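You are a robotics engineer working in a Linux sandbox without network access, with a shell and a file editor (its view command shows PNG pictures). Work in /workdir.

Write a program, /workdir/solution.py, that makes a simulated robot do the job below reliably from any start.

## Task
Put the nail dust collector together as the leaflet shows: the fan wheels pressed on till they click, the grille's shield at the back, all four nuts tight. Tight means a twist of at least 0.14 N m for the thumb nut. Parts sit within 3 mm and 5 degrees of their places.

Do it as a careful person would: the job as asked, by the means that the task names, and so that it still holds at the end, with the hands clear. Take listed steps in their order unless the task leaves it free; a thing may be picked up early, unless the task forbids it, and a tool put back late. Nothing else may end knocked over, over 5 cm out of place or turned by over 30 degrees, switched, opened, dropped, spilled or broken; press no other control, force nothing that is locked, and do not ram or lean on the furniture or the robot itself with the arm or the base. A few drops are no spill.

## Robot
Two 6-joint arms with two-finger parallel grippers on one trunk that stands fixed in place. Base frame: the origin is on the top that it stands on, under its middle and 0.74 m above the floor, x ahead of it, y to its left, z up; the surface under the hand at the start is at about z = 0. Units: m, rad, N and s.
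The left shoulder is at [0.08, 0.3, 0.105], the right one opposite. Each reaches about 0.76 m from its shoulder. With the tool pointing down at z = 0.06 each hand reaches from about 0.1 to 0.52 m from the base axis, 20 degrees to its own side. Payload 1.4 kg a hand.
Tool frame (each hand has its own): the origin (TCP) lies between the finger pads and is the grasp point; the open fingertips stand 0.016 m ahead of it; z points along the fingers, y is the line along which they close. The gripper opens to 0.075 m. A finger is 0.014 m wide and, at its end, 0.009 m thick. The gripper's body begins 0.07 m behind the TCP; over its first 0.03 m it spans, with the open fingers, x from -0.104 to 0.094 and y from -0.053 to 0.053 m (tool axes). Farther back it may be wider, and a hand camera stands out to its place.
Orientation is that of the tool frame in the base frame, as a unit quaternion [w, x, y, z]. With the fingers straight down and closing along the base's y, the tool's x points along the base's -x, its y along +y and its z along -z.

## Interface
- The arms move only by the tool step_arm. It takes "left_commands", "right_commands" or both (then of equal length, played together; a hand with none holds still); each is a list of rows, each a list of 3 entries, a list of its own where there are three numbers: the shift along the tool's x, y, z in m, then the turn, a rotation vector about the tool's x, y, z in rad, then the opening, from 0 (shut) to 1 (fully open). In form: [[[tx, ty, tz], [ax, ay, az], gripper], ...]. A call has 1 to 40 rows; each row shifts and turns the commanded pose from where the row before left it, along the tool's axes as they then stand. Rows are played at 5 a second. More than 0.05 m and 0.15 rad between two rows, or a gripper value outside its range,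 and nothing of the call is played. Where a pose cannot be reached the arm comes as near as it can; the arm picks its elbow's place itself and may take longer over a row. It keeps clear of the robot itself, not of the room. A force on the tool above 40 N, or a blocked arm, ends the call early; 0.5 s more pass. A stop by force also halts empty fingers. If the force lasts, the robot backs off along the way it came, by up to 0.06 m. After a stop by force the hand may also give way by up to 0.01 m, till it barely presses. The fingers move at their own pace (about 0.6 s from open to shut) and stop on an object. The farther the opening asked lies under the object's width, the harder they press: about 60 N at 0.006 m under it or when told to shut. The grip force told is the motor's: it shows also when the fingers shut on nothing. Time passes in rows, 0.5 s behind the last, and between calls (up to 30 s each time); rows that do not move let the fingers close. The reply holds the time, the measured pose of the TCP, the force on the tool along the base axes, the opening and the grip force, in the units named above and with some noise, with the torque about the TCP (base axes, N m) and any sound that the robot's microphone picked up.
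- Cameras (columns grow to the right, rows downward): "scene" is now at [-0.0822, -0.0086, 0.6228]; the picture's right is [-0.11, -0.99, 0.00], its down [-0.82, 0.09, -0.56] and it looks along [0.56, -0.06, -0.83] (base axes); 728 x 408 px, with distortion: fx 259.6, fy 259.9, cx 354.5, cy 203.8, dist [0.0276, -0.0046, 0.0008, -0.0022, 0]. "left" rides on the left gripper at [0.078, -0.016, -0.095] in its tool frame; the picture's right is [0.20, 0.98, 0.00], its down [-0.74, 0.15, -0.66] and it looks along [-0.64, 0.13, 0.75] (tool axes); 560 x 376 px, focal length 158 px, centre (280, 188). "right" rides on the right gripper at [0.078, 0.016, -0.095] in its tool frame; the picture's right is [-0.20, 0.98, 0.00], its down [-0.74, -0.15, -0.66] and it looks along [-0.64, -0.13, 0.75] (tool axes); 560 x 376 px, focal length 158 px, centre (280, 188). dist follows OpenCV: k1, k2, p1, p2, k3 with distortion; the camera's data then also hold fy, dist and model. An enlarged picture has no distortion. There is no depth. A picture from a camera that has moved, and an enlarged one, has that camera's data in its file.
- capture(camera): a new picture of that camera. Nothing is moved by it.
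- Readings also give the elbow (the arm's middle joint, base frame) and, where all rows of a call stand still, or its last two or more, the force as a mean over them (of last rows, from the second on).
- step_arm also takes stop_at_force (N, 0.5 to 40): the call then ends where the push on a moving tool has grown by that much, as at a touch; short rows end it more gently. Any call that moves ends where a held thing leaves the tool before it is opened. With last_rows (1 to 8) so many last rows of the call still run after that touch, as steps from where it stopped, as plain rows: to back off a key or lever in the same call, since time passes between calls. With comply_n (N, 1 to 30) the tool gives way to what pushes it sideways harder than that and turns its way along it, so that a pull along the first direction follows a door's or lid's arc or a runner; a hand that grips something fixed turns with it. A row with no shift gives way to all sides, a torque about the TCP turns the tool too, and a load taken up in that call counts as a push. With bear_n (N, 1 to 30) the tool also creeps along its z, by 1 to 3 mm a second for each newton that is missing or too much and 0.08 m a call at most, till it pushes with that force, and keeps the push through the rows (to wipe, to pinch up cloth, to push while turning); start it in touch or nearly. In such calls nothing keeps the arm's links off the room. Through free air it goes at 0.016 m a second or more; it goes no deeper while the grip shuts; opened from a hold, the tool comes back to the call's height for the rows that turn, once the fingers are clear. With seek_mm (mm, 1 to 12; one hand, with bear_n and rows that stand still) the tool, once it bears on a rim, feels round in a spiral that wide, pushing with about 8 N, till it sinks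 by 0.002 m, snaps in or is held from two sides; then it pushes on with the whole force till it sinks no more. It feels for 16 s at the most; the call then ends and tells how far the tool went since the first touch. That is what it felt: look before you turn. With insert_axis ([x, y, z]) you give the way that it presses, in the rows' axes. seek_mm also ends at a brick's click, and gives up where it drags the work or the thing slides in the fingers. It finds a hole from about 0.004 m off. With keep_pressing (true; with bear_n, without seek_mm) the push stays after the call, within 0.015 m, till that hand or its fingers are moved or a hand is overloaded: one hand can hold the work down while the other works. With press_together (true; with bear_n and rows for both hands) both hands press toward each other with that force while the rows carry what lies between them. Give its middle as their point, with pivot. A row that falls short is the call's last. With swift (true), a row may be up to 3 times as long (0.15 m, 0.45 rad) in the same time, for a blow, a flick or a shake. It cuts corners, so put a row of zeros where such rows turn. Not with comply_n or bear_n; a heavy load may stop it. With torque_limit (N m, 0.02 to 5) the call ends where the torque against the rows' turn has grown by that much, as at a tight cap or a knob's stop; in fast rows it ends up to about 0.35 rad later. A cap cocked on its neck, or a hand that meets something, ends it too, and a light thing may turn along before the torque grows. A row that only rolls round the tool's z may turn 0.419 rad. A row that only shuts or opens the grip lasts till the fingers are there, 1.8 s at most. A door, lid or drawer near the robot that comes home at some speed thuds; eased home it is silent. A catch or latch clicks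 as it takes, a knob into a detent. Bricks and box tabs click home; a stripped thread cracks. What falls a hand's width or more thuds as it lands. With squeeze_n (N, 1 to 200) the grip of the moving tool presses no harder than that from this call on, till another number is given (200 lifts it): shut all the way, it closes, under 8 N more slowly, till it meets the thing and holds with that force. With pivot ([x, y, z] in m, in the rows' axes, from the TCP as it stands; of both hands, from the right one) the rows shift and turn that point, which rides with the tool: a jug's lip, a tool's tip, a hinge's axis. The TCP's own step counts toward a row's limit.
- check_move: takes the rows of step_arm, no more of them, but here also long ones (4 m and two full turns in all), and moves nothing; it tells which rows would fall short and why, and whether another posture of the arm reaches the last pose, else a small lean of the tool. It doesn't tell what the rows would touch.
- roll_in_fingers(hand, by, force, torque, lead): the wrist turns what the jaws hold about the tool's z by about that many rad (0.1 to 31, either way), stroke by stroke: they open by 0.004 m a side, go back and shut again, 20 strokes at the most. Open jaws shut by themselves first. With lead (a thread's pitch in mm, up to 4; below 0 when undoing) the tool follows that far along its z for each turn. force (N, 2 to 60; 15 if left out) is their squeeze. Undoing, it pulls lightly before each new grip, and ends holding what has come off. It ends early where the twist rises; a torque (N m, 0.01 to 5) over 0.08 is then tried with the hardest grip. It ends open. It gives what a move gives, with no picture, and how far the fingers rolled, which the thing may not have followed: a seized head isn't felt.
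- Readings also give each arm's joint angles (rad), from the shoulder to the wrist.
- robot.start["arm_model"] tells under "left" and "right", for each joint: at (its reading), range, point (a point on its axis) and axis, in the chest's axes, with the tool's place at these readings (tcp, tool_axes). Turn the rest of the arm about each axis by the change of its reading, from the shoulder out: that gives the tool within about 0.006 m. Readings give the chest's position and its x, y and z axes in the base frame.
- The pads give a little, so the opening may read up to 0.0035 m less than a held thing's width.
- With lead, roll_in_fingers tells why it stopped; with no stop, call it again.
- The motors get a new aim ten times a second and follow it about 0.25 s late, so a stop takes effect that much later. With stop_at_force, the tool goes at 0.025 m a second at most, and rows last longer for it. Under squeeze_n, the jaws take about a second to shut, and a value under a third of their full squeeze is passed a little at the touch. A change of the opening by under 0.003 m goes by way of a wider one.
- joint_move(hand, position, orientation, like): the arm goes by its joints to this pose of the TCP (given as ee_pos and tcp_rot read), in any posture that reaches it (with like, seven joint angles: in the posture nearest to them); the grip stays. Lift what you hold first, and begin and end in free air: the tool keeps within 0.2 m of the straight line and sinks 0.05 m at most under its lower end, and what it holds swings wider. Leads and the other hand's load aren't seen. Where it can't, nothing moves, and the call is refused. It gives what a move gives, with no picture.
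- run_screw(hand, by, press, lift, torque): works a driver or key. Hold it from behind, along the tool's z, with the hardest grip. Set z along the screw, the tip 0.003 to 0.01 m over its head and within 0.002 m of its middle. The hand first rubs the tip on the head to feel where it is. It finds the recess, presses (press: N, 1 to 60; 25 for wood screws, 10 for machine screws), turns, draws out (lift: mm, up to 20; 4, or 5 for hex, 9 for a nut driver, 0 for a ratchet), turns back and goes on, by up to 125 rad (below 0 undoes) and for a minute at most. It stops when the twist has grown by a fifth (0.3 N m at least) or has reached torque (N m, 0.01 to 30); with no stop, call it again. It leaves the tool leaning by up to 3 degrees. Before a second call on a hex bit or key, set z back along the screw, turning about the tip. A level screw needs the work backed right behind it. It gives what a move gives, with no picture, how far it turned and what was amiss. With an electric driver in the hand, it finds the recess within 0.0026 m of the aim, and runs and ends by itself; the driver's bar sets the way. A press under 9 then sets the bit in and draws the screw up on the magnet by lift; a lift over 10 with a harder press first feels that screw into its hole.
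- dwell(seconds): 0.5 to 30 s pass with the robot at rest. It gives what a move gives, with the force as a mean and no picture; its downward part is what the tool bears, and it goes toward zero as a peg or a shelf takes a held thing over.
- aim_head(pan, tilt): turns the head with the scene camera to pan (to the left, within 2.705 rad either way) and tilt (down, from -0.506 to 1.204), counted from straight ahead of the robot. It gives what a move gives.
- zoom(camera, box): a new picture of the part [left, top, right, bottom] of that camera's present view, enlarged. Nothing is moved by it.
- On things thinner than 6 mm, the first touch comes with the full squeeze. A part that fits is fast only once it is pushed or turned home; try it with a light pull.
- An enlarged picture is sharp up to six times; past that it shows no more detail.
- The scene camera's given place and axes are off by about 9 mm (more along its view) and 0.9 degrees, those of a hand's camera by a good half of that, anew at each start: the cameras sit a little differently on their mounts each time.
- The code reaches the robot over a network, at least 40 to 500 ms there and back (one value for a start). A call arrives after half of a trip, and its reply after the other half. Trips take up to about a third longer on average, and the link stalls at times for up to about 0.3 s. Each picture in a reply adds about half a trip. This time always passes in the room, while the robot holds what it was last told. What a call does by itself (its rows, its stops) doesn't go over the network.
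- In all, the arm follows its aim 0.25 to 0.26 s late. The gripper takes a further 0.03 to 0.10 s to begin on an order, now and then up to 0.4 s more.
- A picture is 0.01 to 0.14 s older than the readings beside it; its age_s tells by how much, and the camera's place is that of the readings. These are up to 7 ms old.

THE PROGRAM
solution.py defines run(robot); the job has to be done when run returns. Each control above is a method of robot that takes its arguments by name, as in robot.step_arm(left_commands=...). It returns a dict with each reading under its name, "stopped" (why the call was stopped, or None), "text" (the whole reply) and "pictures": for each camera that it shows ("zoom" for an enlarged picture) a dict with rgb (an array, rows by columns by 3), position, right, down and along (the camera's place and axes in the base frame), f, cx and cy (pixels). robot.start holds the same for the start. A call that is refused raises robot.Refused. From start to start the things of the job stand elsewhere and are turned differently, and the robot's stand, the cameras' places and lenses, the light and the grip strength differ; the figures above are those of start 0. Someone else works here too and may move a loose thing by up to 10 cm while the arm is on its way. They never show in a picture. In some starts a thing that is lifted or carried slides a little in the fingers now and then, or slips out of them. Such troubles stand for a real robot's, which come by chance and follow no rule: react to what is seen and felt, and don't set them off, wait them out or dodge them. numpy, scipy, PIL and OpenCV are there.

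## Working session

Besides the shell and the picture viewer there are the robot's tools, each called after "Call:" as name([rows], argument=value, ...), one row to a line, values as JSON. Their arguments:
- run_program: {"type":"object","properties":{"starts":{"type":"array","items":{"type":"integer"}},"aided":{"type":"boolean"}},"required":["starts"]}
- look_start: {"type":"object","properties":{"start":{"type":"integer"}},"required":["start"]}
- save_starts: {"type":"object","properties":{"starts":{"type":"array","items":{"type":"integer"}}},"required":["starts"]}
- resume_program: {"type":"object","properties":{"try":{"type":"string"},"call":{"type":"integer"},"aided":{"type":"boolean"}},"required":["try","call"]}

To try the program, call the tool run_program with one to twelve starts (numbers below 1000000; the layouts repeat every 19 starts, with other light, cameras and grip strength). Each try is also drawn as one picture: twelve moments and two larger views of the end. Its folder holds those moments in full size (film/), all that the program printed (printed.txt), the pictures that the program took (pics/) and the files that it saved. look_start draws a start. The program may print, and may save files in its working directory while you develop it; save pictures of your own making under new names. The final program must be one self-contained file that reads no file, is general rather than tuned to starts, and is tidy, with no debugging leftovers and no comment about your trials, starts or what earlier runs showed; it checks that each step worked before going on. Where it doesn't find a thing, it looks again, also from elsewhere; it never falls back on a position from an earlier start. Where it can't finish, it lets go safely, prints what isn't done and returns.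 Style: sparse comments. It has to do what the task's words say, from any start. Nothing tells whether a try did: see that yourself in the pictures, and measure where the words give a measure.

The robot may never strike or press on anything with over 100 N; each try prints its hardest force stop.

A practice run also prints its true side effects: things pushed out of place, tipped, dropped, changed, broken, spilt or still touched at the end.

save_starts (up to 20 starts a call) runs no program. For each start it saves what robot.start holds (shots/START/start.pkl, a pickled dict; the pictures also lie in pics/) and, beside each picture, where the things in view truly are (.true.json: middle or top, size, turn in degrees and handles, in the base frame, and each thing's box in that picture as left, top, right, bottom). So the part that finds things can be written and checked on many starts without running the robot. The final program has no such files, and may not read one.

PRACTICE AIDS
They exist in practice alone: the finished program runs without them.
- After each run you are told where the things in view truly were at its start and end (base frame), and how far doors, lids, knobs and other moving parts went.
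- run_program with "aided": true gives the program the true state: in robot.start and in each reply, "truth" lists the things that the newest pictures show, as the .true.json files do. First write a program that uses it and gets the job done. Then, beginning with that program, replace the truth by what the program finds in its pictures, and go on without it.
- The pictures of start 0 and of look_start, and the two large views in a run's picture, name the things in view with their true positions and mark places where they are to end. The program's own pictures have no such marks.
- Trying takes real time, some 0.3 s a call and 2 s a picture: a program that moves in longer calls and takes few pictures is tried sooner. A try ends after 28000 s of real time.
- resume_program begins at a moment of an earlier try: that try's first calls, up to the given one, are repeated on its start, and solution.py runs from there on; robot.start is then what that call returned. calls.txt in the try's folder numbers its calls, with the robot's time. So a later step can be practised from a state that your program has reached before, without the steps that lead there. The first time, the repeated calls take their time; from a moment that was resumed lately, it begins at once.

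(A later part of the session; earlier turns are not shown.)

Call:
run_program(starts=[2,10,11,12,13,14,15,16,17,18,22,25], aided=true)

```text
start 2: the program ran to its end; ended at 2176 s after 1158 calls; force stops 0; side effects: none; picture: runs/039_start2/film.png
truly, at the start (base frame, m): dust collector case middle [0.486, -0.269, 0.041], turned 143.0 degrees; fan motor middle [0.291, 0.009, 0.014], turned -33.0 degrees; pleated filter middle [0.548, -0.476, 0.011], turned 134.0 degrees; fan motor middle [0.264, -0.107, 0.014], turned -133.0 degrees; pleated filter middle [0.657, -0.524, 0.011], turned 145.0 degrees; fan guard middle [0.486, -0.584, 0.011], turned -54.0 degrees; top grille middle [0.317, -0.406, 0.014], turned 141.0 degrees; wrist rest middle [0.713, -0.428, 0.018], turned 135.0 degrees; fan wheel middle [0.19, -0.23, 0.008], turned -34.0 degrees; fan wheel middle [0.063, -0.103, 0.008], turned -21.0 degrees; thumb nut middle [0.348, -0.121, 0.008], turned -135.0 degrees; thumb nut middle [0.403, -0.017, 0.008], turned 113.0 degrees; thumb nut middle [0.231, -0.154, 0.008], turned -58.0 degrees; thumb nut middle [0.171, -0.094, 0.008], turned 83.0 degrees; bamboo tray middle [0.288, 0.391, 0.015], turned 45.0 degrees; dust collector leaflet middle [0.242, -0.609, 0.133], turned 132.0 degrees
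truly, at the end (base frame, m): dust collector case middle [0.39, -0.182, 0.041], turned 109.0 degrees; pleated filter middle [0.376, -0.233, 0.056], turned -71.0 degrees; pleated filter middle [0.348, -0.151, 0.056], turned -71.0 degrees; fan guard middle [0.363, -0.192, 0.053], turned 109.0 degrees; top grille middle [0.361, -0.192, 0.081], turned 109.0 degrees; wrist rest middle [0.444, -0.164, 0.063], turned -71.0 degrees; thumb nut middle [0.365, -0.087, 0.078], turned -151.0 degrees; thumb nut middle [0.297, -0.111, 0.078], turned 50.0 degrees; thumb nut middle [0.36, -0.296, 0.078], turned 117.0 degrees; thumb nut middle [0.428, -0.273, 0.078], turned -12.0 degrees; bamboo tray middle [0.288, 0.391, 0.015], turned 45.0 degrees
Trying again: the motor did not go in
Trying again: the motor did not go in
Trying again: the motor did not go in
Trying again: the motor did not go in
Done.

start 10: the program ran to its end; ended at 1174 s after 653 calls; force stops 0; side effects: none; picture: runs/039_start10/film.png
truly, at the start (base frame, m): dust collector case middle [0.52, -0.291, 0.041], turned 139.0 degrees; fan motor middle [0.377, -0.029, 0.014], turned 145.0 degrees; pleated filter middle [0.606, -0.485, 0.011], turned 137.0 degrees; fan motor middle [0.413, -0.081, 0.014], turned 110.0 degrees; pleated filter middle [0.707, -0.567, 0.011], turned 154.0 degrees; fan guard middle [0.566, -0.709, 0.011], turned 65.0 degrees; top grille middle [0.406, -0.434, 0.014], turned 134.0 degrees; wrist rest middle [0.752, -0.429, 0.018], turned -57.0 degrees; fan wheel middle [0.275, -0.243, 0.008], turned -137.0 degrees; fan wheel middle [0.165, -0.15, 0.008], turned 71.0 degrees; thumb nut middle [0.364, -0.159, 0.008], turned 47.0 degrees; thumb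 nut middle [0.273, -0.133, 0.008], turned -16.0 degrees; thumb nut middle [0.231, -0.059, 0.008], turned -81.0 degrees; thumb nut middle [0.309, -0.003, 0.008], turned 110.0 degrees; bamboo tray middle [0.323, 0.356, 0.015], turned 45.0 degrees; dust collector leaflet middle [0.279, -0.563, 0.133], turned 135.0 degrees
truly, at the end (base frame, m): dust collector case middle [0.254, -0.029, 0.041], turned 145.0 degrees; fan motor middle [0.272, -0.079, 0.021], turned 110.0 degrees; pleated filter middle [0.273, -0.08, 0.055], turned 145.0 degrees; fan motor middle [0.201, -0.029, 0.021], turned -90.0 degrees; pleated filter middle [0.667, -0.548, 0.04], turned -26.0 degrees; fan guard middle [0.237, -0.054, 0.053], turned 145.0 degrees; top grille middle [0.218, -0.196, 0.014], turned 140.0 degrees; wrist rest middle [0.752, -0.429, 0.018], turned -57.0 degrees; fan wheel middle [0.201, -0.029, 0.033], turned 143.0 degrees; thumb nut middle [0.364, -0.159, 0.008], turned 47.0 degrees; thumb nut middle [0.362, -0.221, 0.008], turned 29.0 degrees; thumb nut middle [0.286, -0.342, 0.008], turned -126.0 degrees; thumb nut middle [0.329, -0.303, 0.008], turned 19.0 degrees; bamboo tray middle [0.323, 0.356, 0.015], turned 45.0 degrees
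Trying again: the motor did not go in
Trying again: the motor did not go in
Trying again: the motor did not go in
Trying again: the motor did not go in
Trying again: the filter is not where it was
Trying again: the filter is not where it was
Trying again: the filter is not where it was
Trying again: the filter is not where it was
Trying again: the filter is not where it was
Trying again: the filter is not where it was
Not done: filter 2, grille 1, nut 1, nut 2, nut 3, nut 4, rest 1

start 11: the program ran to its end; ended at 2265 s after 1067 calls; force stops 0; side effects: none; picture: runs/039_start11/film.png
truly, at the start (base frame, m): dust collector case middle [0.548, -0.313, 0.041], turned -130.0 degrees; fan motor middle [0.24, -0.114, 0.014], turned -11.0 degrees; fan motor middle [0.408, -0.161, 0.014], turned 57.0 degrees; pleated filter middle [0.735, -0.559, 0.011], turned 126.0 degrees; fan guard middle [0.58, -0.663, 0.011], turned -115.0 degrees; top grille middle [0.388, -0.443, 0.014], turned 139.0 degrees; wrist rest middle [0.767, -0.435, 0.018], turned -60.0 degrees; fan wheel middle [0.296, -0.275, 0.008], turned -73.0 degrees; fan wheel middle [0.151, -0.194, 0.008], turned -176.0 degrees; thumb nut middle [0.438, -0.11, 0.008], turned -127.0 degrees; thumb nut middle [0.33, -0.134, 0.008], turned -79.0 degrees; thumb nut middle [0.374, -0.063, 0.008], turned 146.0 degrees; thumb nut middle [0.335, -0.017, 0.008], turned 72.0 degrees; bamboo tray middle [0.323, 0.356, 0.015], turned 45.0 degrees; dust collector leaflet middle [0.223, -0.578, 0.133], turned 126.0 degrees
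truly, at the end (base frame, m): dust collector case middle [0.227, -0.06, 0.041], turned 169.0 degrees; pleated filter middle [0.263, -0.098, 0.056], turned -11.0 degrees; pleated filter middle [0.179, -0.081, 0.056], turned 169.0 degrees; fan guard middle [0.221, -0.088, 0.053], turned -11.0 degrees; top grille middle [0.222, -0.088, 0.081], turned 169.0 degrees; wrist rest middle [0.238, -0.004, 0.063], turned -11.0 degrees; thumb nut middle [0.132, -0.034, 0.078], turned -118.0 degrees; thumb nut middle [0.324, -0.073, 0.078], turned 29.0 degrees; thumb nut middle [0.118, -0.105, 0.078], turned -154.0 degrees; thumb nut middle [0.31, -0.143, 0.078], turned 64.0 degrees; bamboo tray middle [0.323, 0.356, 0.015], turned 45.0 degrees
Trying again: the arm was stopped: stopped in row 1 (right hand): the held thing left the tool; the commanded pose is now the measured one
Trying again: the motor did not go in
Done.

start 12: the program ran to its end; ended at 695 s after 348 calls; force stops 0; side effects: none; picture: runs/039_start12/film.png
truly, at the start (base frame, m): dust collector case middle [0.491, -0.278, 0.041], turned 130.0 degrees; fan motor middle [0.332, -0.036, 0.014], turned -11.0 degrees; pleated filter middle [0.498, -0.528, 0.011], turned -71.0 degrees; fan motor middle [0.563, -0.149, 0.014], turned -74.0 degrees; pleated filter middle [0.672, -0.54, 0.011], turned 147.0 degrees; fan guard middle [0.585, -0.693, 0.011], turned -139.0 degrees; top grille middle [0.366, -0.4, 0.014], turned 137.0 degrees; wrist rest middle [0.702, -0.4, 0.018], turned 136.0 degrees; fan wheel middle [0.214, -0.234, 0.008], turned 28.0 degrees; fan wheel middle [0.09, -0.144, 0.008], turned -34.0 degrees; thumb nut middle [0.295, -0.21, 0.008], turned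 33.0 degrees; thumb nut middle [0.34, -0.168, 0.008], turned 171.0 degrees; thumb nut middle [0.395, -0.111, 0.008], turned 31.0 degrees; thumb nut middle [0.232, -0.146, 0.008], turned -137.0 degrees; bamboo tray middle [0.323, 0.356, 0.015], turned 45.0 degrees; dust collector leaflet middle [0.237, -0.573, 0.133], turned 139.0 degrees
truly, at the end (base frame, m): dust collector case middle [0.264, -0.013, 0.041], turned 144.0 degrees; fan motor middle [0.282, -0.063, 0.021], turned 41.0 degrees; pleated filter middle [0.498, -0.528, 0.011], turned -71.0 degrees; fan motor middle [0.544, -0.151, 0.014], turned -70.0 degrees; pleated filter middle [0.672, -0.54, 0.011], turned 147.0 degrees; fan guard middle [0.585, -0.693, 0.011], turned -139.0 degrees; top grille middle [0.366, -0.4, 0.014], turned 137.0 degrees; wrist rest middle [0.702, -0.4, 0.018], turned 136.0 degrees; fan wheel middle [0.214, -0.234, 0.008], turned 28.0 degrees; fan wheel middle [0.09, -0.144, 0.008], turned -34.0 degrees; thumb nut middle [0.295, -0.21, 0.008], turned 33.0 degrees; thumb nut middle [0.34, -0.168, 0.008], turned 171.0 degrees; thumb nut middle [0.395, -0.111, 0.008], turned 31.0 degrees; thumb nut middle [0.232, -0.146, 0.008], turned -137.0 degrees; bamboo tray middle [0.323, 0.356, 0.015], turned 45.0 degrees
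Trying again: the motor did not go in
Trying again: the motor did not go in
Trying again: the motor did not go in
Trying again: the motor did not go in
Trying again: the motor did not go in
Trying again: the motor did not go in
Trying again: the motor did not go in
Trying again: the motor did not go in
Not done: motor 2, wheel 1, wheel 2, guard 1, filter 1, filter 2, grille 1, nut 1, nut 2, nut 3, nut 4, rest 1

start 13: the program ran to its end; ended at 2357 s after 1167 calls; force stops 0; side effects: none; picture: runs/039_start13/film.png
truly, at the start (base frame, m): dust collector case middle [0.518, -0.317, 0.041], turned 136.0 degrees; fan motor middle [0.293, -0.269, 0.014], turned -33.0 degrees; pleated filter middle [0.642, -0.514, 0.011], turned 33.0 degrees; fan motor middle [0.524, -0.134, 0.014], turned 141.0 degrees; pleated filter middle [0.739, -0.58, 0.011], turned -61.0 degrees; fan guard middle [0.556, -0.623, 0.011], turned 155.0 degrees; top grille middle [0.373, -0.44, 0.014], turned 135.0 degrees; wrist rest middle [0.775, -0.434, 0.018], turned 125.0 degrees; fan wheel middle [0.201, -0.287, 0.008], turned 147.0 degrees; fan wheel middle [0.137, -0.182, 0.008], turned 128.0 degrees; thumb nut middle [0.385, -0.19, 0.008], turned 179.0 degrees; thumb nut middle [0.475, -0.16, 0.008], turned -76.0 degrees; thumb nut middle [0.204, -0.102, 0.008], turned 131.0 degrees; thumb nut middle [0.39, -0.054, 0.008], turned 131.0 degrees; bamboo tray middle [0.323, 0.356, 0.015], turned 45.0 degrees; dust collector leaflet middle [0.202, -0.54, 0.133], turned 134.0 degrees
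truly, at the end (base frame, m): dust collector case middle [0.315, -0.049, 0.041], turned 134.0 degrees; pleated filter middle [0.323, -0.1, 0.056], turned 134.0 degrees; fan motor middle [0.264, -0.038, 0.021], turned -108.0 degrees; pleated filter middle [0.263, -0.037, 0.056], turned -46.0 degrees; fan guard middle [0.294, -0.068, 0.053], turned 133.0 degrees; top grille middle [0.295, -0.069, 0.081], turned 134.0 degrees; wrist rest middle [0.357, -0.01, 0.063], turned -46.0 degrees; thumb nut middle [0.335, -0.165, 0.078], turned -105.0 degrees; thumb nut middle [0.2, -0.023, 0.078], turned -85.0 degrees; thumb nut middle [0.252, 0.027, 0.078], turned 107.0 degrees; thumb nut middle [0.387, -0.115, 0.078], turned 103.0 degrees; bamboo tray middle [0.323, 0.356, 0.015], turned 45.0 degrees
Done.

start 14: the program ran to its end; ended at 2035 s after 1140 calls; force stops 0; side effects: none; picture: runs/039_start14/film.png
truly, at the start (base frame, m): dust collector case middle [0.469, -0.226, 0.041], turned 133.0 degrees; fan motor middle [0.206, -0.113, 0.014], turned 93.0 degrees; pleated filter middle [0.554, -0.407, 0.011], turned 163.0 degrees; fan motor middle [0.274, -0.181, 0.014], turned -69.0 degrees; pleated filter middle [0.659, -0.499, 0.011], turned -52.0 degrees; fan guard middle [0.532, -0.581, 0.011], turned 120.0 degrees; top grille middle [0.337, -0.4, 0.014], turned 129.0 degrees; wrist rest middle [0.691, -0.36, 0.018], turned 120.0 degrees; fan wheel middle [0.154, -0.18, 0.008], turned 146.0 degrees; fan wheel middle [0.255, 0.022, 0.008], turned 43.0 degrees; thumb nut middle [0.33, -0.114, 0.008], turned 41.0 degrees; thumb nut middle [0.381, -0.099, 0.008], turned -66.0 degrees; thumb nut middle [0.324, -0.05, 0.008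], turned -58.0 degrees; thumb nut middle [0.232, 0.133, 0.008], turned -48.0 degrees; bamboo tray middle [0.252, 0.426, 0.015], turned 45.0 degrees; dust collector leaflet middle [0.231, -0.583, 0.133], turned 139.0 degrees
truly, at the end (base frame, m): dust collector case middle [0.369, -0.125, 0.041], turned 120.0 degrees; pleated filter middle [0.366, -0.178, 0.056], turned -59.0 degrees; pleated filter middle [0.321, -0.102, 0.056], turned -60.0 degrees; fan guard middle [0.343, -0.14, 0.053], turned -60.0 degrees; top grille middle [0.344, -0.139, 0.081], turned 120.0 degrees; wrist rest middle [0.419, -0.097, 0.063], turned -60.0 degrees; thumb nut middle [0.424, -0.207, 0.078], turned -32.0 degrees; thumb nut middle [0.326, -0.037, 0.078], turned 156.0 degrees; thumb nut middle [0.362, -0.243, 0.078], turned -146.0 degrees; thumb nut middle [0.264, -0.073, 0.078], turned -24.0 degrees; bamboo tray middle [0.252, 0.426, 0.015], turned 45.0 degrees
Trying again: the motor did not go in
Trying again: the motor did not go in
Trying again: the motor did not go in
Trying again: the motor did not go in
Trying again: the motor did not go in
Done.

start 15: the program ran to its end; ended at 2557 s after 1365 calls; force stops 0; side effects: none; picture: runs/039_start15/film.png
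truly, at the start (base frame, m): dust collector case middle [0.539, -0.298, 0.041], turned 138.0 degrees; fan motor middle [0.334, -0.225, 0.014], turned -37.0 degrees; pleated filter middle [0.687, -0.483, 0.011], turned -48.0 degrees; fan motor middle [0.217, -0.22, 0.014], turned -24.0 degrees; pleated filter middle [0.744, -0.596, 0.011], turned 150.0 degrees; fan guard middle [0.605, -0.701, 0.011], turned 146.0 degrees; top grille middle [0.417, -0.479, 0.014], turned 124.0 degrees; wrist rest middle [0.787, -0.444, 0.018], turned 135.0 degrees; fan wheel middle [0.295, -0.329, 0.008], turned 177.0 degrees; fan wheel middle [0.238, -0.082, 0.008], turned -149.0 degrees; thumb nut middle [0.43, -0.192, 0.008], turned -53.0 degrees; thumb nut middle [0.373, -0.151, 0.008], turned -24.0 degrees; thumb nut middle [0.402, -0.065, 0.008], turned 76.0 degrees; thumb nut middle [0.311, -0.158, 0.008], turned 174.0 degrees; bamboo tray middle [0.323, 0.356, 0.015], turned 45.0 degrees; dust collector leaflet middle [0.296, -0.646, 0.133], turned 135.0 degrees
truly, at the end (base frame, m): dust collector case middle [0.256, -0.029, 0.041], turned 147.0 degrees; pleated filter middle [0.275, -0.078, 0.056], turned -34.0 degrees; pleated filter middle [0.201, -0.029, 0.056], turned 146.0 degrees; fan guard middle [0.24, -0.053, 0.053], turned -34.0 degrees; top grille middle [0.24, -0.052, 0.081], turned 146.0 degrees; wrist rest middle [0.787, -0.444, 0.018], turned 135.0 degrees; thumb nut middle [0.413, -0.181, 0.008], turned -54.0 degrees; thumb nut middle [0.302, -0.137, 0.078], turned -31.0 degrees; thumb nut middle [0.402, -0.065, 0.008], turned 76.0 degrees; thumb nut middle [0.341, -0.077, 0.078], turned 160.0 degrees; bamboo tray middle [0.323, 0.356, 0.015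], turned 45.0 degrees
Trying again: the motor did not go in
Trying again: the filter is not where it was
Trying again: the nut is not on its stud
Trying again: the nut did not go in
Trying again: the nut did not go in
Trying again: the nut did not go in
Trying again: the nut did not go in
Trying again: the nut did not go in
Not done: nut 2, nut 3, nut 4, rest 1

start 16: the program ran to its end; ended at 2284 s after 1354 calls; force stops 0; side effects: none; picture: runs/039_start16/film.png
truly, at the start (base frame, m): dust collector case middle [0.538, -0.288, 0.041], turned -138.0 degrees; fan motor middle [0.464, -0.183, 0.014], turned -55.0 degrees; pleated filter middle [0.636, -0.51, 0.011], turned -27.0 degrees; fan motor middle [0.257, -0.109, 0.014], turned -3.0 degrees; pleated filter middle [0.741, -0.655, 0.011], turned -137.0 degrees; fan guard middle [0.516, -0.742, 0.011], turned -83.0 degrees; top grille middle [0.397, -0.466, 0.014], turned 122.0 degrees; wrist rest middle [0.746, -0.404, 0.018], turned 140.0 degrees; fan wheel middle [0.187, -0.298, 0.008], turned 151.0 degrees; fan wheel middle [0.116, -0.185, 0.008], turned -117.0 degrees; thumb nut middle [0.335, -0.12, 0.008], turned 156.0 degrees; thumb nut middle [0.398, -0.119, 0.008], turned 0.0 degrees; thumb nut middle [0.444, -0.058, 0.008], turned -28.0 degrees; thumb nut middle [0.153, -0.112, 0.008], turned -179.0 degrees; bamboo tray middle [0.323, 0.356, 0.015], turned 45.0 degrees; dust collector leaflet middle [0.224, -0.56, 0.133], turned 135.0 degrees
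truly, at the end (base frame, m): dust collector case middle [0.248, -0.034, 0.041], turned 144.0 degrees; pleated filter middle [0.265, -0.084, 0.056], turned 144.0 degrees; pleated filter middle [0.197, -0.032, 0.056], turned -36.0 degrees; fan guard middle [0.231, -0.057, 0.053], turned -36.0 degrees; top grille middle [0.231, -0.056, 0.081], turned 143.0 degrees; wrist rest middle [0.282, 0.012, 0.063], turned -36.0 degrees; thumb nut middle [0.288, -0.145, 0.078], turned 145.0 degrees; thumb nut middle [0.173, 0.03, 0.078], turned 32.0 degrees; thumb nut middle [0.13, -0.028, 0.078], turned 18.0 degrees; thumb nut middle [0.331, -0.087, 0.078], turned -74.0 degrees; bamboo tray middle [0.323, 0.356, 0.015], turned 45.0 degrees
Trying again: the motor did not go in
Trying again: the motor did not go in
Trying again: the wheel did not go in
Trying again: the wheel did not go in
Trying again: the arm does not get there
Trying again: no way leads there
Trying again: no way leads there
Done.

start 17: the program ran to its end; ended at 65 s after 74 calls; force stops 0; side effects: none; picture: runs/039_start17/film.png
truly, at the start (base frame, m): dust collector case middle [0.555, -0.28, 0.041], turned -44.0 degrees; fan motor middle [0.347, -0.239, 0.014], turned -19.0 degrees; pleated filter middle [0.611, -0.485, 0.011], turned 144.0 degrees; fan motor middle [0.264, 0.062, 0.014], turned -173.0 degrees; pleated filter middle [0.722, -0.597, 0.011], turned -37.0 degrees; fan guard middle [0.584, -0.678, 0.011], turned 137.0 degrees; top grille middle [0.399, -0.463, 0.014], turned 134.0 degrees; wrist rest middle [0.723, -0.44, 0.018], turned 140.0 degrees; fan wheel middle [0.247, -0.321, 0.008], turned 160.0 degrees; fan wheel middle [0.182, -0.206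, 0.008], turned 158.0 degrees; thumb nut middle [0.433, -0.179, 0.008], turned 4.0 degrees; thumb nut middle [0.356, -0.095, 0.008], turned 30.0 degrees; thumb nut middle [0.405, -0.132, 0.008], turned 144.0 degrees; thumb nut middle [0.366, -0.024, 0.008], turned 82.0 degrees; bamboo tray middle [0.323, 0.356, 0.015], turned 45.0 degrees; dust collector leaflet middle [0.205, -0.556, 0.133], turned 125.0 degrees
truly, at the end (base frame, m): dust collector case middle [0.555, -0.28, 0.041], turned -44.0 degrees; fan motor middle [0.347, -0.239, 0.014], turned -19.0 degrees; pleated filter middle [0.611, -0.485, 0.011], turned 144.0 degrees; fan motor middle [0.264, 0.062, 0.014], turned -173.0 degrees; pleated filter middle [0.722, -0.597, 0.011], turned -37.0 degrees; fan guard middle [0.584, -0.678, 0.011], turned 137.0 degrees; top grille middle [0.399, -0.463, 0.014], turned 134.0 degrees; wrist rest middle [0.723, -0.44, 0.018], turned 140.0 degrees; fan wheel middle [0.247, -0.321, 0.008], turned 160.0 degrees; fan wheel middle [0.182, -0.206, 0.008], turned 158.0 degrees; thumb nut middle [0.433, -0.179, 0.008], turned 4.0 degrees; thumb nut middle [0.356, -0.095, 0.008], turned 30.0 degrees; thumb nut middle [0.405, -0.132, 0.008], turned 144.0 degrees; thumb nut middle [0.366, -0.024, 0.008], turned 82.0 degrees; bamboo tray middle [0.323, 0.356, 0.015], turned 45.0 degrees
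Trying again: the case is not in sight
Trying again: the case is not in sight
Trying again: the case is not in sight
Trying again: the case is not in sight
Trying again: the case is not in sight
Trying again: the case is not in sight
Not done: motor 1, motor 2, wheel 1, wheel 2, guard 1, filter 1, filter 2, grille 1, nut 1, nut 2, nut 3, nut 4, rest 1

start 18: the program ran to its end; ended at 2114 s after 1026 calls; force stops 3, the hardest at 56 N; side effects: none; picture: runs/039_start18/film.png
truly, at the start (base frame, m): dust collector case middle [0.475, -0.272, 0.041], turned 136.0 degrees; fan motor middle [0.233, -0.043, 0.014], turned -86.0 degrees; pleated filter middle [0.604, -0.419, 0.011], turned -92.0 degrees; fan motor middle [0.343, -0.08, 0.014], turned -175.0 degrees; pleated filter middle [0.715, -0.522, 0.011], turned 147.0 degrees; fan guard middle [0.555, -0.591, 0.011], turned 134.0 degrees; top grille middle [0.363, -0.386, 0.014], turned 135.0 degrees; wrist rest middle [0.738, -0.402, 0.018], turned 133.0 degrees; fan wheel middle [0.244, -0.233, 0.008], turned 164.0 degrees; fan wheel middle [0.146, -0.16, 0.008], turned 115.0 degrees; thumb nut middle [0.435, -0.096, 0.008], turned -134.0 degrees; thumb nut middle [0.377, -0.14, 0.008], turned 65.0 degrees; thumb nut middle [0.395, -0.052, 0.008], turned -142.0 degrees; thumb nut middle [0.105, -0.063, 0.008], turned 100.0 degrees; bamboo tray middle [0.288, 0.391, 0.015], turned 45.0 degrees; dust collector leaflet middle [0.294, -0.578, 0.133], turned 140.0 degrees
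truly, at the end (base frame, m): dust collector case middle [0.254, -0.033, 0.041], turned 133.0 degrees; pleated filter middle [0.262, -0.084, 0.056], turned -46.0 degrees; pleated filter middle [0.202, -0.02, 0.056], turned -46.0 degrees; fan guard middle [0.232, -0.053, 0.053], turned -47.0 degrees; top grille middle [0.233, -0.052, 0.081], turned 133.0 degrees; wrist rest middle [0.738, -0.402, 0.018], turned 133.0 degrees; thumb nut middle [0.435, -0.096, 0.008], turned -134.0 degrees; thumb nut middle [0.377, -0.14, 0.008], turned 65.0 degrees; thumb nut middle [0.493, -0.125, 0.008], turned -141.0 degrees; thumb nut middle [0.105, -0.063, 0.008], turned 100.0 degrees; bamboo tray middle [0.288, 0.391, 0.015], turned 45.0 degrees
Trying again: the motor did not go in
Trying again: the motor did not go in
Trying again: the motor did not go in
Trying again: the motor did not go in
Trying again: the motor did not go in
Trying again: the motor did not go in
Trying again: the wheel did not go in
Trying again: no way leads there
Trying again: no way leads there
Trying again: the nut is out of reach
Trying again: the nut is out of reach
Trying again: the nut is out of reach
Trying again: no way leads there
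Not done: nut 1, nut 2, nut 3, nut 4, rest 1

start 22: the program ran to its end; ended at 2935 s after 1544 calls; force stops 0; side effects: none; picture: runs/039_start22/film.png
truly, at the start (base frame, m): dust collector case middle [0.529, -0.285, 0.041], turned 146.0 degrees; fan motor middle [0.243, 0.053, 0.014], turned -135.0 degrees; pleated filter middle [0.593, -0.497, 0.011], turned 135.0 degrees; fan motor middle [0.265, -0.099, 0.014], turned 34.0 degrees; pleated filter middle [0.687, -0.575, 0.011], turned 94.0 degrees; fan guard middle [0.537, -0.699, 0.011], turned -3.0 degrees; top grille middle [0.371, -0.415, 0.014], turned 152.0 degrees; fan wheel middle [0.292, -0.178, 0.008], turned 49.0 degrees; fan wheel middle [0.191, -0.235, 0.008], turned 115.0 degrees; thumb nut middle [0.429, -0.101, 0.008], turned -160.0 degrees; thumb nut middle [0.357, -0.127, 0.008], turned -96.0 degrees; thumb nut middle [0.254, -0.033, 0.008], turned -1.0 degrees; thumb nut middle [0.302, 0.06, 0.008], turned -150.0 degrees; bamboo tray middle [0.323, 0.356, 0.015], turned 45.0 degrees; dust collector leaflet middle [0.206, -0.545, 0.133], turned 132.0 degrees
truly, at the end (base frame, m): dust collector case middle [0.215, -0.077, 0.041], turned 155.0 degrees; pleated filter middle [0.241, -0.122, 0.056], turned -25.0 degrees; pleated filter middle [0.162, -0.086, 0.056], turned 155.0 degrees; fan guard middle [0.203, -0.104, 0.053], turned -25.0 degrees; top grille middle [0.204, -0.104, 0.081], turned 155.0 degrees; wrist rest middle [0.239, -0.025, 0.063], turned -25.0 degrees; thumb nut middle [0.307, -0.113, 0.078], turned -176.0 degrees; thumb nut middle [0.099, -0.095, 0.078], turned 0.0 degrees; thumb nut middle [0.276, -0.178, 0.078], turned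 -43.0 degrees; thumb nut middle [0.129, -0.029, 0.078], turned -165.0 degrees; bamboo tray middle [0.323, 0.356, 0.015], turned 45.0 degrees
Trying again: the motor did not go in
Trying again: the motor did not go in
Trying again: the motor did not go in
Trying again: the motor did not go in
Trying again: the motor did not go in
Trying again: the motor did not go in
Trying again: the motor did not go in
Trying again: the motor did not go in
Trying again: the motor did not go in
Done.

start 25: the program ran to its end; ended at 2787 s after 1687 calls; force stops 0; side effects: none; picture: runs/039_start25/film.png
truly, at the start (base frame, m): dust collector case middle [0.546, -0.279, 0.041], turned 142.0 degrees; fan motor middle [0.339, -0.228, 0.014], turned 154.0 degrees; fan motor middle [0.268, -0.21, 0.014], turned -57.0 degrees; pleated filter middle [0.534, -0.533, 0.011], turned 49.0 degrees; fan guard middle [0.562, -0.698, 0.011], turned 25.0 degrees; top grille middle [0.371, -0.426, 0.014], turned 146.0 degrees; wrist rest middle [0.756, -0.564, 0.018], turned 92.0 degrees; fan wheel middle [0.209, -0.328, 0.008], turned 145.0 degrees; fan wheel middle [0.132, -0.116, 0.008], turned 110.0 degrees; thumb nut middle [0.464, -0.134, 0.008], turned 174.0 degrees; thumb nut middle [0.374, -0.183, 0.008], turned 75.0 degrees; thumb nut middle [0.349, -0.083, 0.008], turned 41.0 degrees; thumb nut middle [0.27, -0.044, 0.008], turned 110.0 degrees; bamboo tray middle [0.323, 0.356, 0.015], turned 45.0 degrees; dust collector leaflet middle [0.228, -0.588, 0.133], turned 134.0 degrees
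truly, at the end (base frame, m): dust collector case middle [0.275, -0.045, 0.041], turned 140.0 degrees; pleated filter middle [0.222, -0.04, 0.056], turned 140.0 degrees; pleated filter middle [0.289, -0.097, 0.056], turned 140.0 degrees; fan guard middle [0.256, -0.068, 0.053], turned 140.0 degrees; top grille middle [0.255, -0.068, 0.081], turned 140.0 degrees; wrist rest middle [0.311, -0.002, 0.063], turned 140.0 degrees; thumb nut middle [0.158, -0.032, 0.078], turned -132.0 degrees; thumb nut middle [0.307, -0.159, 0.078], turned 75.0 degrees; thumb nut middle [0.354, -0.104, 0.078], turned -77.0 degrees; thumb nut middle [0.204, 0.023, 0.078], turned -141.0 degrees; bamboo tray middle [0.323, 0.356, 0.015], turned 45.0 degrees
Trying again: the arm does not get there
Trying again: the motor did not go in
Trying again: the filter did not go in
Trying again: the rest slipped out
Trying again: no rest is in sight
Trying again: no rest is in sight
Trying again: no rest is in sight
Trying again: no rest is in sight
Trying again: no rest is in sight
Not done: rest 1
```

```bash
cd /workdir; ls; wc -l src/*; ls runs | tail -15; cat dev/f.sh; ls /tmp/dp 2>/dev/null
```

```text
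__pycache__
dev
pics
runs
shots
solution.py
src
start0
view
  205 src/s1_geom.py
  156 src/s2_shapes.py
  128 src/s3_view.py
  174 src/s4_arm.py
  103 src/s5_world.py
   99 src/s6_calib.py
  194 src/s7_spot.py
  232 src/s8_plan.py
  403 src/s9_job.py
  382 src/t1_fit.py
 2076 total
038_start7
038_start8
038_start9
039_start10
039_start11
039_start12
039_start13
039_start14
039_start15
039_start16
039_start17
039_start18
039_start2
039_start22
039_start25
f () 
{ 
    awk -v a=$2 -v b=$3 '$1>=a && $1<=b' /workdir/runs/$1/log.txt | grep -v -e ' survey ' -e ' calibrate ' -e ' sight ' | sed 's/np.float64//g; s/  */ /g; s/\[ /[/g' | cut -c1-${4:-120}
}
f "$@"
/tmp/dp
```

```bash
cd /workdir; cat src/t1_fit.py
```

```text
THREAD, PITCH, TIGHT = 5 * MM, .8 * MM, .2
TRIALS = [(0, 0), (0, 0), (1.5, 0), (0, 1.5), (-1.5, 0), (0, -1.5), (2, 2), (-2, -2), (2, -2), (-2, 2)]


class Job(Hands):
    def fetch(self, kind, seat):
        for _ in range(7):
            if not self.loose(kind):
                self.survey()
            if not self.loose(kind):
                self.search(kind)
            thing = min(self.loose(kind), key=lambda t: abs(reach_of(t.T) - .25))
            self.bring_near(thing)
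            holds = self.holds(thing, self.case.T @ seat)
            note('fetch', kind, thing.T[:2, 3] / MM, [round(c, 1) for c, _ in holds[:3]])
            if not holds:
                self.stow(thing)
                continue
            G = holds[0][1]
            if kind in ('grille', 'rest'):
                self.preview(best_turn(kind, self.case.T @ seat, G, self.seat_room(thing))[1] @ G)
            if self.pick(thing, G):
                return thing
        raise Trouble(f'the {kind} could not be picked up')

    def sight_held(self, loosely):
        """Measures how the part sits in the fingers."""
        arm, thing = self.arm, self.held
        self.check_held()
        small = thing.kind == 'nut'
        view = arm.look(thing.corners(arm.tool @ inv(self.grip)), .015 if small else .008)
        camera = inv(arm.mount)
        for slack in (1, 5) if loosely else (.4, 1, 5):
            spread = np.array([1.5 * MM, .6 * MM, 1.5 * MM, .7 * DEG, 2 * DEG, .5 * DEG]) * [slack, 1, slack, 1, slack, 1]
            spread = np.sqrt(adjoint(self.grip) ** 2 @ spread ** 2)
            if thing.shape.round:
                spread[5] = .001
            seen, quality, _ = locate(view, thing.shape, camera @ inv(self.grip), spread, 2 * slack * MM * view.f / .125,
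                                      self.occluders(view, thing))
            note('held', slack, round(quality, 2), untwist(inv(self.grip) @ inv(seen) @ camera) / MMDEG, pic=(view, thing.shape, seen))
            if quality > (.35 if small else GOOD):
                self.grip = inv(on_level(seen, np.zeros(3), camera @ inv(self.grip)) if small else seen) @ camera
                return view
        self.put_back()

    def put_back(self):
        kind = self.held.kind
        self.put(self.source)
        raise Trouble(f'the {kind} did not go in')

    def sight_case(self, across=.003):
        view = self.arm.look(self.case.corners(), .005)
        lid, held = self.seated.get(('grille', 0)), self.held and self.held.kind
        for across in (across, .012):
            T, quality = self.measure(lid or self.case, view, across=across, turn=across * 4)
            T = T @ inv(lid.seat) if lid else T
            if quality > GOOD and held != 'grille':
                self.set_case(T)
                return self.seen @ levelled(inv(self.seen) @ T) if held == 'rest' else T
            if quality > GOOD and apart(T, self.seen) < .009:
                return self.seen
        raise Trouble('the case is not where it was')

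    def preview(self, tool):
        """A large part will hide its seat, so the empty hand measures it from the same posture beforehand."""
        q = above(ik(tool), .02)
        self.travel(q)
        self.arm.settle(q, tolerance=2 * MM)
        self.sight_case()
        self.seen = self.sight_case(.0015)
        lid = self.seated.get(('grille', 0))
        if lid:
            # The grille has some play on its studs.
            T, quality = self.measure(self.case, self.arm.look(self.case.corners(), .005), self.seen, .0015, .002, turn=.008)
            if quality > GOOD and apart(T, self.seen) < .003:
                lid.seat, self.seen = levelled(inv(T) @ self.seen @ lid.seat, lid.seat[2, 3]), T
                self.set_case(T)

    def posture(self, place, height):
        q = ik(place @ pose(height * UP) @ self.grip, .03)
        if q is None:
            self.put_back()
        return q

    def hover(self, place, rim):
        """Hangs the held part just over a place; returns the shoulder's turn that lowers it to the rim."""
        arm = self.arm
        q = self.posture(place, rim)
        lift = dip(q, .005)
        heights = np.arange(self.height(place) - rim, .015, -.01)
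        if len(heights):
            arm.follow([above(q, h) - arm.lag + RUN_UP / 2 for h in heights], .012)
        miss = arm.settle(q - lift, move(inv(self.grip), self.held.shape.sole[::7]), .5 * MM, 6)
        note('settled', round(miss / MM, 2))
        return lift

    def align(self, seat, rim, bias):
        """Hovers and measures until the part hangs true; returns the seat's place and the turn down to the rim."""
        sole = self.held.shape.sole
        place = self.sight_case() @ seat
        for attempt in range(5):
            lift = self.hover(place @ bias, rim)
            self.sight_held(False)
            place = self.sight_case(.0015) @ seat
            off = move(inv(place @ bias) @ fk(self.arm.q + lift) @ inv(self.grip), sole) - sole
            if self.held.shape.round:
                off = off.mean(0, keepdims=True)
            note('hover', untwist(inv(place) @ fk(self.arm.q + lift) @ inv(self.grip)) / MMDEG)
            if np.abs(off[:, :2]).max() < (.6 + .2 * attempt) * MM:
                break
        return place, lift

    def lower(self, place, lift, bottom):
        """Lowers the held part as far as it goes; returns its height over the place at the first halt and at the end."""
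        arm = self.arm
        wanted = self.height(place) - .012
        arm.play([arm.aim + lift * k for k in (.4, .8, 1.2, 1.6, 2, 2.4)])
        note('dipped', untwist(inv(place) @ arm.tool @ inv(self.grip)) / MMDEG, arm.reply['right_wrist_force'], arm.heard)
        touch = self.height(place)
        if touch > max(wanted + .004, bottom + .002):
            self.stir()
            note('stirred', untwist(inv(place) @ arm.tool @ inv(self.grip)) / MMDEG, arm.reply['right_wrist_force'])
        while self.height(place) - wanted < .004 and wanted > bottom - .002:
            wanted = max(wanted - .005, bottom - .003)
            arm.follow([self.posture(place, wanted) - arm.lag], .003)
            note('lowered', untwist(inv(place) @ arm.tool @ inv(self.grip)) / MMDEG, arm.reply['right_wrist_force'], arm.heard)
        return touch, self.height(place)

    def stir(self):
        """Presses lightly and circles, so that a part which has caught an edge slides in."""
        arm = self.arm
        start, q = arm.aim, arm.q
        circle = [lead(q, [3 * np.cos(a), 3 * np.sin(a), -3]) * min(a / 2, 1) for a in np.arange(1, 19) * np.pi / 4]
        arm.play([start + step for step in circle] + [start] * 2)

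    def slot_in(self, seat, rim, slack):
        grip = self.grip
        for x, y in TRIALS[:6]:
            bias = flat(x * MM, y * MM)
            place, lift = self.align(seat, rim, bias)
            if np.linalg.norm(untwist(inv(grip) @ self.grip)[3:]) > 6 * DEG:
                return False
            touch, height = self.lower(place @ bias, lift, slack)
            if height < (rim + slack) / 2:
                return True
            self.arm.follow([self.arm.q, above(self.arm.q, .01)], .008)

    def slip_on(self, seat, rim, slack):
        """A nut slips some way onto its stud before the thread begins."""
        arm, place = self.arm, self.sight_case() @ seat
        view = self.sight_held(False)
        stud, contrast = find_stud(view, place)
        note('stud', round(contrast, 2), (inv(place) @ stud)[:2, 3] / MM, pic=(view, Shape((0, 0, 4.6, 11)), inv(view.T) @ stud))
        place = stud if contrast > .12 else place
        for x, y in TRIALS:
            bias = flat(x * MM, y * MM)
            touch, height = self.lower(place @ bias, self.hover(place @ bias, rim), slack)
            nut = arm.tool @ inv(self.grip)
            if height < max(slack + 2 * MM, touch - 4 * MM) and apart(nut, place) < .004:
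                return True
            # It rests on the stud's tip, which tells its depth in the picture.
            nut = on_level(nut, (arm.tool @ arm.mount)[:3, 3], raised(nut, np.clip(rim - touch, -.004, .004)))
            self.grip = inv(nut) @ arm.tool
            arm.follow([arm.q, above(arm.q, .01)], .008)
            self.check_held()

    def insert(self, seat, index):
        arm, thing, kind = self.arm, self.held, self.held.kind
        rim, slack = np.array(SEATS[kind][1:]) * MM
        arm.shift(UP * .03)
        self.sight_held(True)
        cost, place = best_turn(kind, self.case.T @ seat, self.grip, self.seat_room(thing), 3)
        note('turn', round(cost, 1))
        if cost == np.inf:
            self.put_back()
        seat = inv(self.case.T) @ place
        clear = max(.088 - seat[2, 3], rim + (.022 if kind == 'nut' else .015))
        self.travel(above(self.posture(place, 0), clear))
        arm.settle(above(self.posture(place, 0), clear), tolerance=2 * MM)
        self.check_held()
        arm.heard = ''
        if not (self.slip_on if kind == 'nut' else self.slot_in)(seat, rim, slack):
            self.put_back()
        thing.seat = seat
        self.seated[kind, index] = thing
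        self.release(.014 if kind == 'nut' else .006, clear)
        thing.fast = 'snap' in arm.heard if kind == 'wheel' else kind != 'nut'
        if kind != 'nut':
            self.inspect(thing)

    def inspect(self, thing):
        """A part that does not lie flat in its place is taken out again."""
        kind, askew = thing.kind, []
        for _ in range(2):
            case = self.seen if kind == 'grille' else self.sight_case()
            T, quality = self.measure(thing, self.arm.look(thing.corners(), .008), case @ thing.seat, .002, .004, .04, .02)
            off = inv(case @ thing.seat) @ T
            note('seated', kind, round(quality, 2), untwist(off) / MMDEG)
            if quality > GOOD and off[2, 3] < 4.6 * MM and lean_of(off) < 4.5 * DEG:
                return
            askew.append(off[2, 3])
            self.arm.shift(UP * .015)
        self.take_out(thing, np.mean(askew))

    def take_out(self, thing, height):
        self.seated = {step: t for step, t in self.seated.items() if t is not thing}
        thing.T = raised(self.case.T @ thing.seat, np.clip(height, 0, .012))
        thing.seat, thing.fast = None, False
        self.arm.opening = width_of(thing.kind) + .012
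        self.travel(above(ik(thing.T @ self.grip, .1), .06))
        if not self.take(thing, thing.T, self.grip):
            raise Trouble(f'the {thing.kind} lies askew in the case')
        self.arm.shift(UP * .025, .005)
        self.put_back()

    def press(self, wheel):
        """Presses on the hub with the shut fingertips; returns whether it clicked."""
        arm = self.arm
        G = pose((wheel.shape.top + TIP) * UP, DOWN)
        q = ik(best_turn('wheel', wheel.T, G, self.room(wheel, -width_of('wheel')), 5)[1] @ G)
        arm.opening, arm.heard = 0, ''
        self.travel(above(q, .035))
        lift = dip(q, .007)
        arm.follow([q - lift + RUN_UP], .015)
        arm.settle(q - lift, [[0, 0, TIP]], MM)
        hover = arm.aim
        arm.play([hover + lift * k for k in (.4, .8, 1.2)])
        for force in (4, 10, 16, 22):
            stopped = arm.play([hover + lift * 1.2 + lead(q, -force * UP)] * 2)
            note('click', force, arm.heard)
            if stopped or 'snap' in arm.heard:
                break
        arm.follow([q - lift, above(q, .045)], .01)
        return 'snap' in arm.heard

    def click(self, wheel):
        for _ in range(2):
            if self.press(wheel):
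                return
            self.sight_case()
        self.take_out(wheel, .004)

    def seat_room(self, thing):
        return Room([], self.fixed, OPEN) if thing.kind == 'rest' else self.room(thing, .006, np.arange(4) * .002 + .004 * (thing.kind != 'motor'))

    def free_turns(self, nut):
        """The longest run of holds that take the upright hand clockwise round a nut."""
        room, runs = self.room(nut, .018), [[]]
        for angle in np.arange(0, -4 * np.pi, -.125):
            G = hold('nut', angle, 0) @ pose(-.002 * UP)
            q = ik(nut.T @ G)
            if q is None or abs(q[5]) > 1.8 or room.cost(nut.T @ G) == np.inf:
                runs.append([])
            else:
                runs[-1].append(G)
        return max(runs, key=len)

    def stroke(self, path, **options):
        """Turns the gripped nut, with each joint's aim leading by its friction."""
        aims = path - [self.arm.error(q) for q in path] + FRICTION * np.tanh(np.gradient(path, axis=0) / .002)
        return 'torque' in (self.arm.play(aims[1:], **options) or '')

    def wring(self):
        """The last, slow turn with the hardest grip; a second stop confirms the first."""
        arm = self.arm
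        for _ in range(2):
            T = arm.tool
            centre = pose(move(T, [0, 0, .01]))
            path = [ik(centre @ flat(0, 0, -angle) @ inv(centre) @ T, .1) for angle in np.arange(1, 40) * .018]
            stopped = arm.play([q - arm.error(q) for q in path if q is not None], torque_limit=TIGHT)
            note('wring', stopped and stopped[:20], untwist(inv(T) @ arm.tool) / MMDEG)
            if 'torque' not in (stopped or ''):
                return False
        return True

    def tighten(self, nut):
        """Runs a nut down its stud stroke by stroke, and wrings it tight."""
        arm, holds = self.arm, self.free_turns(nut)
        if len(holds) < 8:
            raise Trouble('there is no room to turn the nut')
        arm.opening, snug, misses = .038, False, 0
        place = raised(nut.T, THREAD)
        self.travel(above(ik(place @ holds[0]), .03))
        arm.settle(above(ik(place @ holds[0]), .02), tolerance=2 * MM)
        for count in range(int(75 / (.125 * len(holds))) + 8):
            left = max(THREAD - PITCH * nut.turned / 2 / np.pi, 0)
            place[2, 3] = nut.T[2, 3] + left
            view = arm.look(nut.corners(place), .015)
            T, quality = self.measure(nut, view, place, .004, .001, .004, rounds=1)
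            before, place = place, on_level(T, view.T[:3, 3], place) if quality > .35 else place
            path = np.array([ik(place @ G, .1) for G in holds])
            if not count or apart(before, place) > .0015:
                arm.settle(path[0], tolerance=1.5 * MM)
            arm.play([arm.reading])
            arm.grip(0, 200 if snug else 25)
            if abs(arm.gap - width_of('nut')) > .004:
                misses += 1
            elif not snug:
                options = dict(torque_limit=.1) if left < MM else {}
                snug = self.stroke(path + [lead(q, -2 * UP * (nut.turned < 6)) for q in path], **options)
            elif self.wring():
                note('tight', round(nut.turned, 1))
                arm.grip(.038)
                arm.shift(UP * .04)
                return
            else:
                snug = False
            reached = int(np.argmin(np.abs(path[:, 5] - arm.q[5])))
            nut.turned += .125 * reached
            note('stroke', round(nut.turned, 1), snug, round(arm.gap / MM, 1), (place - before)[:2, 3] / MM, untwist(inv(place @ holds[reached]) @ arm.tool) / MMDEG)
            arm.grip(.038)
            if misses > 2:
                self.seated = {step: t for step, t in self.seated.items() if t is not nut}
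                raise Trouble('the nut is not on its stud')
            back = path[reached::-2] + RUN_UP * np.linspace(0, .5, reached // 2 + 1)[:, None]
            arm.play([q - arm.error(q) for q in back], swift=True)
            arm.settle(path[0], tolerance=2 * MM)
        raise Trouble('the nut does not get tight')

    def step(self, kind, index):
        if (kind, index) not in self.seated:
            seat = pose(np.array(SEATS[kind][0][index]) * MM)
            self.fetch(kind, seat)
            self.insert(seat, index)
        thing = self.seated[kind, index]
        if not thing.fast:
            (self.click if kind == 'wheel' else self.tighten)(thing)
            thing.fast = True

    def prepare(self):
        self.survey()
        self.calibrate(3 if self.calibration.sights else 5)
        self.survey(anchored=True)
        self.move_case()
        self.ready = True

    def let_go(self):
        """Sets down what the hand holds and lifts it clear."""
        arm = self.arm
        if self.held is not None and arm.gap > max(width_of(self.held.kind) - .005, .0008):
            try:
                self.put(self.source)
            except Trouble:
                arm.shift(-UP * .25, stop_at_force=8)
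                self.release()
        self.held = None
        arm.grip(min(arm.gap + .006, OPEN))
        arm.shift(UP * .04)
        arm.resync()

    def todo(self):
        return [step for step in ORDER if step not in self.seated or not self.seated[step].fast]

    def work(self):
        while self.todo() and self.troubles < 6:
            try:
                if self.troubles:
                    self.let_go()
                if not self.ready:
                    self.prepare()
                else:
                    if self.troubles:
                        self.survey()
                    self.step(*self.todo()[0])
                self.troubles = 0
                checkpoint(self)
            except Exception as trouble:
                print(f'Trying again: {trouble}')
                note('TROUBLE', _tb.format_exc() if not isinstance(trouble, Trouble) else trouble)
                self.troubles += 1
        try:
            self.let_go()
            self.travel(PARK)
        except Trouble as trouble:
            print(f'The arm is not parked: {trouble}')
        print('Not done: ' + ', '.join(f'{kind} {index + 1}' for kind, index in self.todo()) if self.todo() else 'Done.')


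def run(robot):
    Job(robot).work()
```

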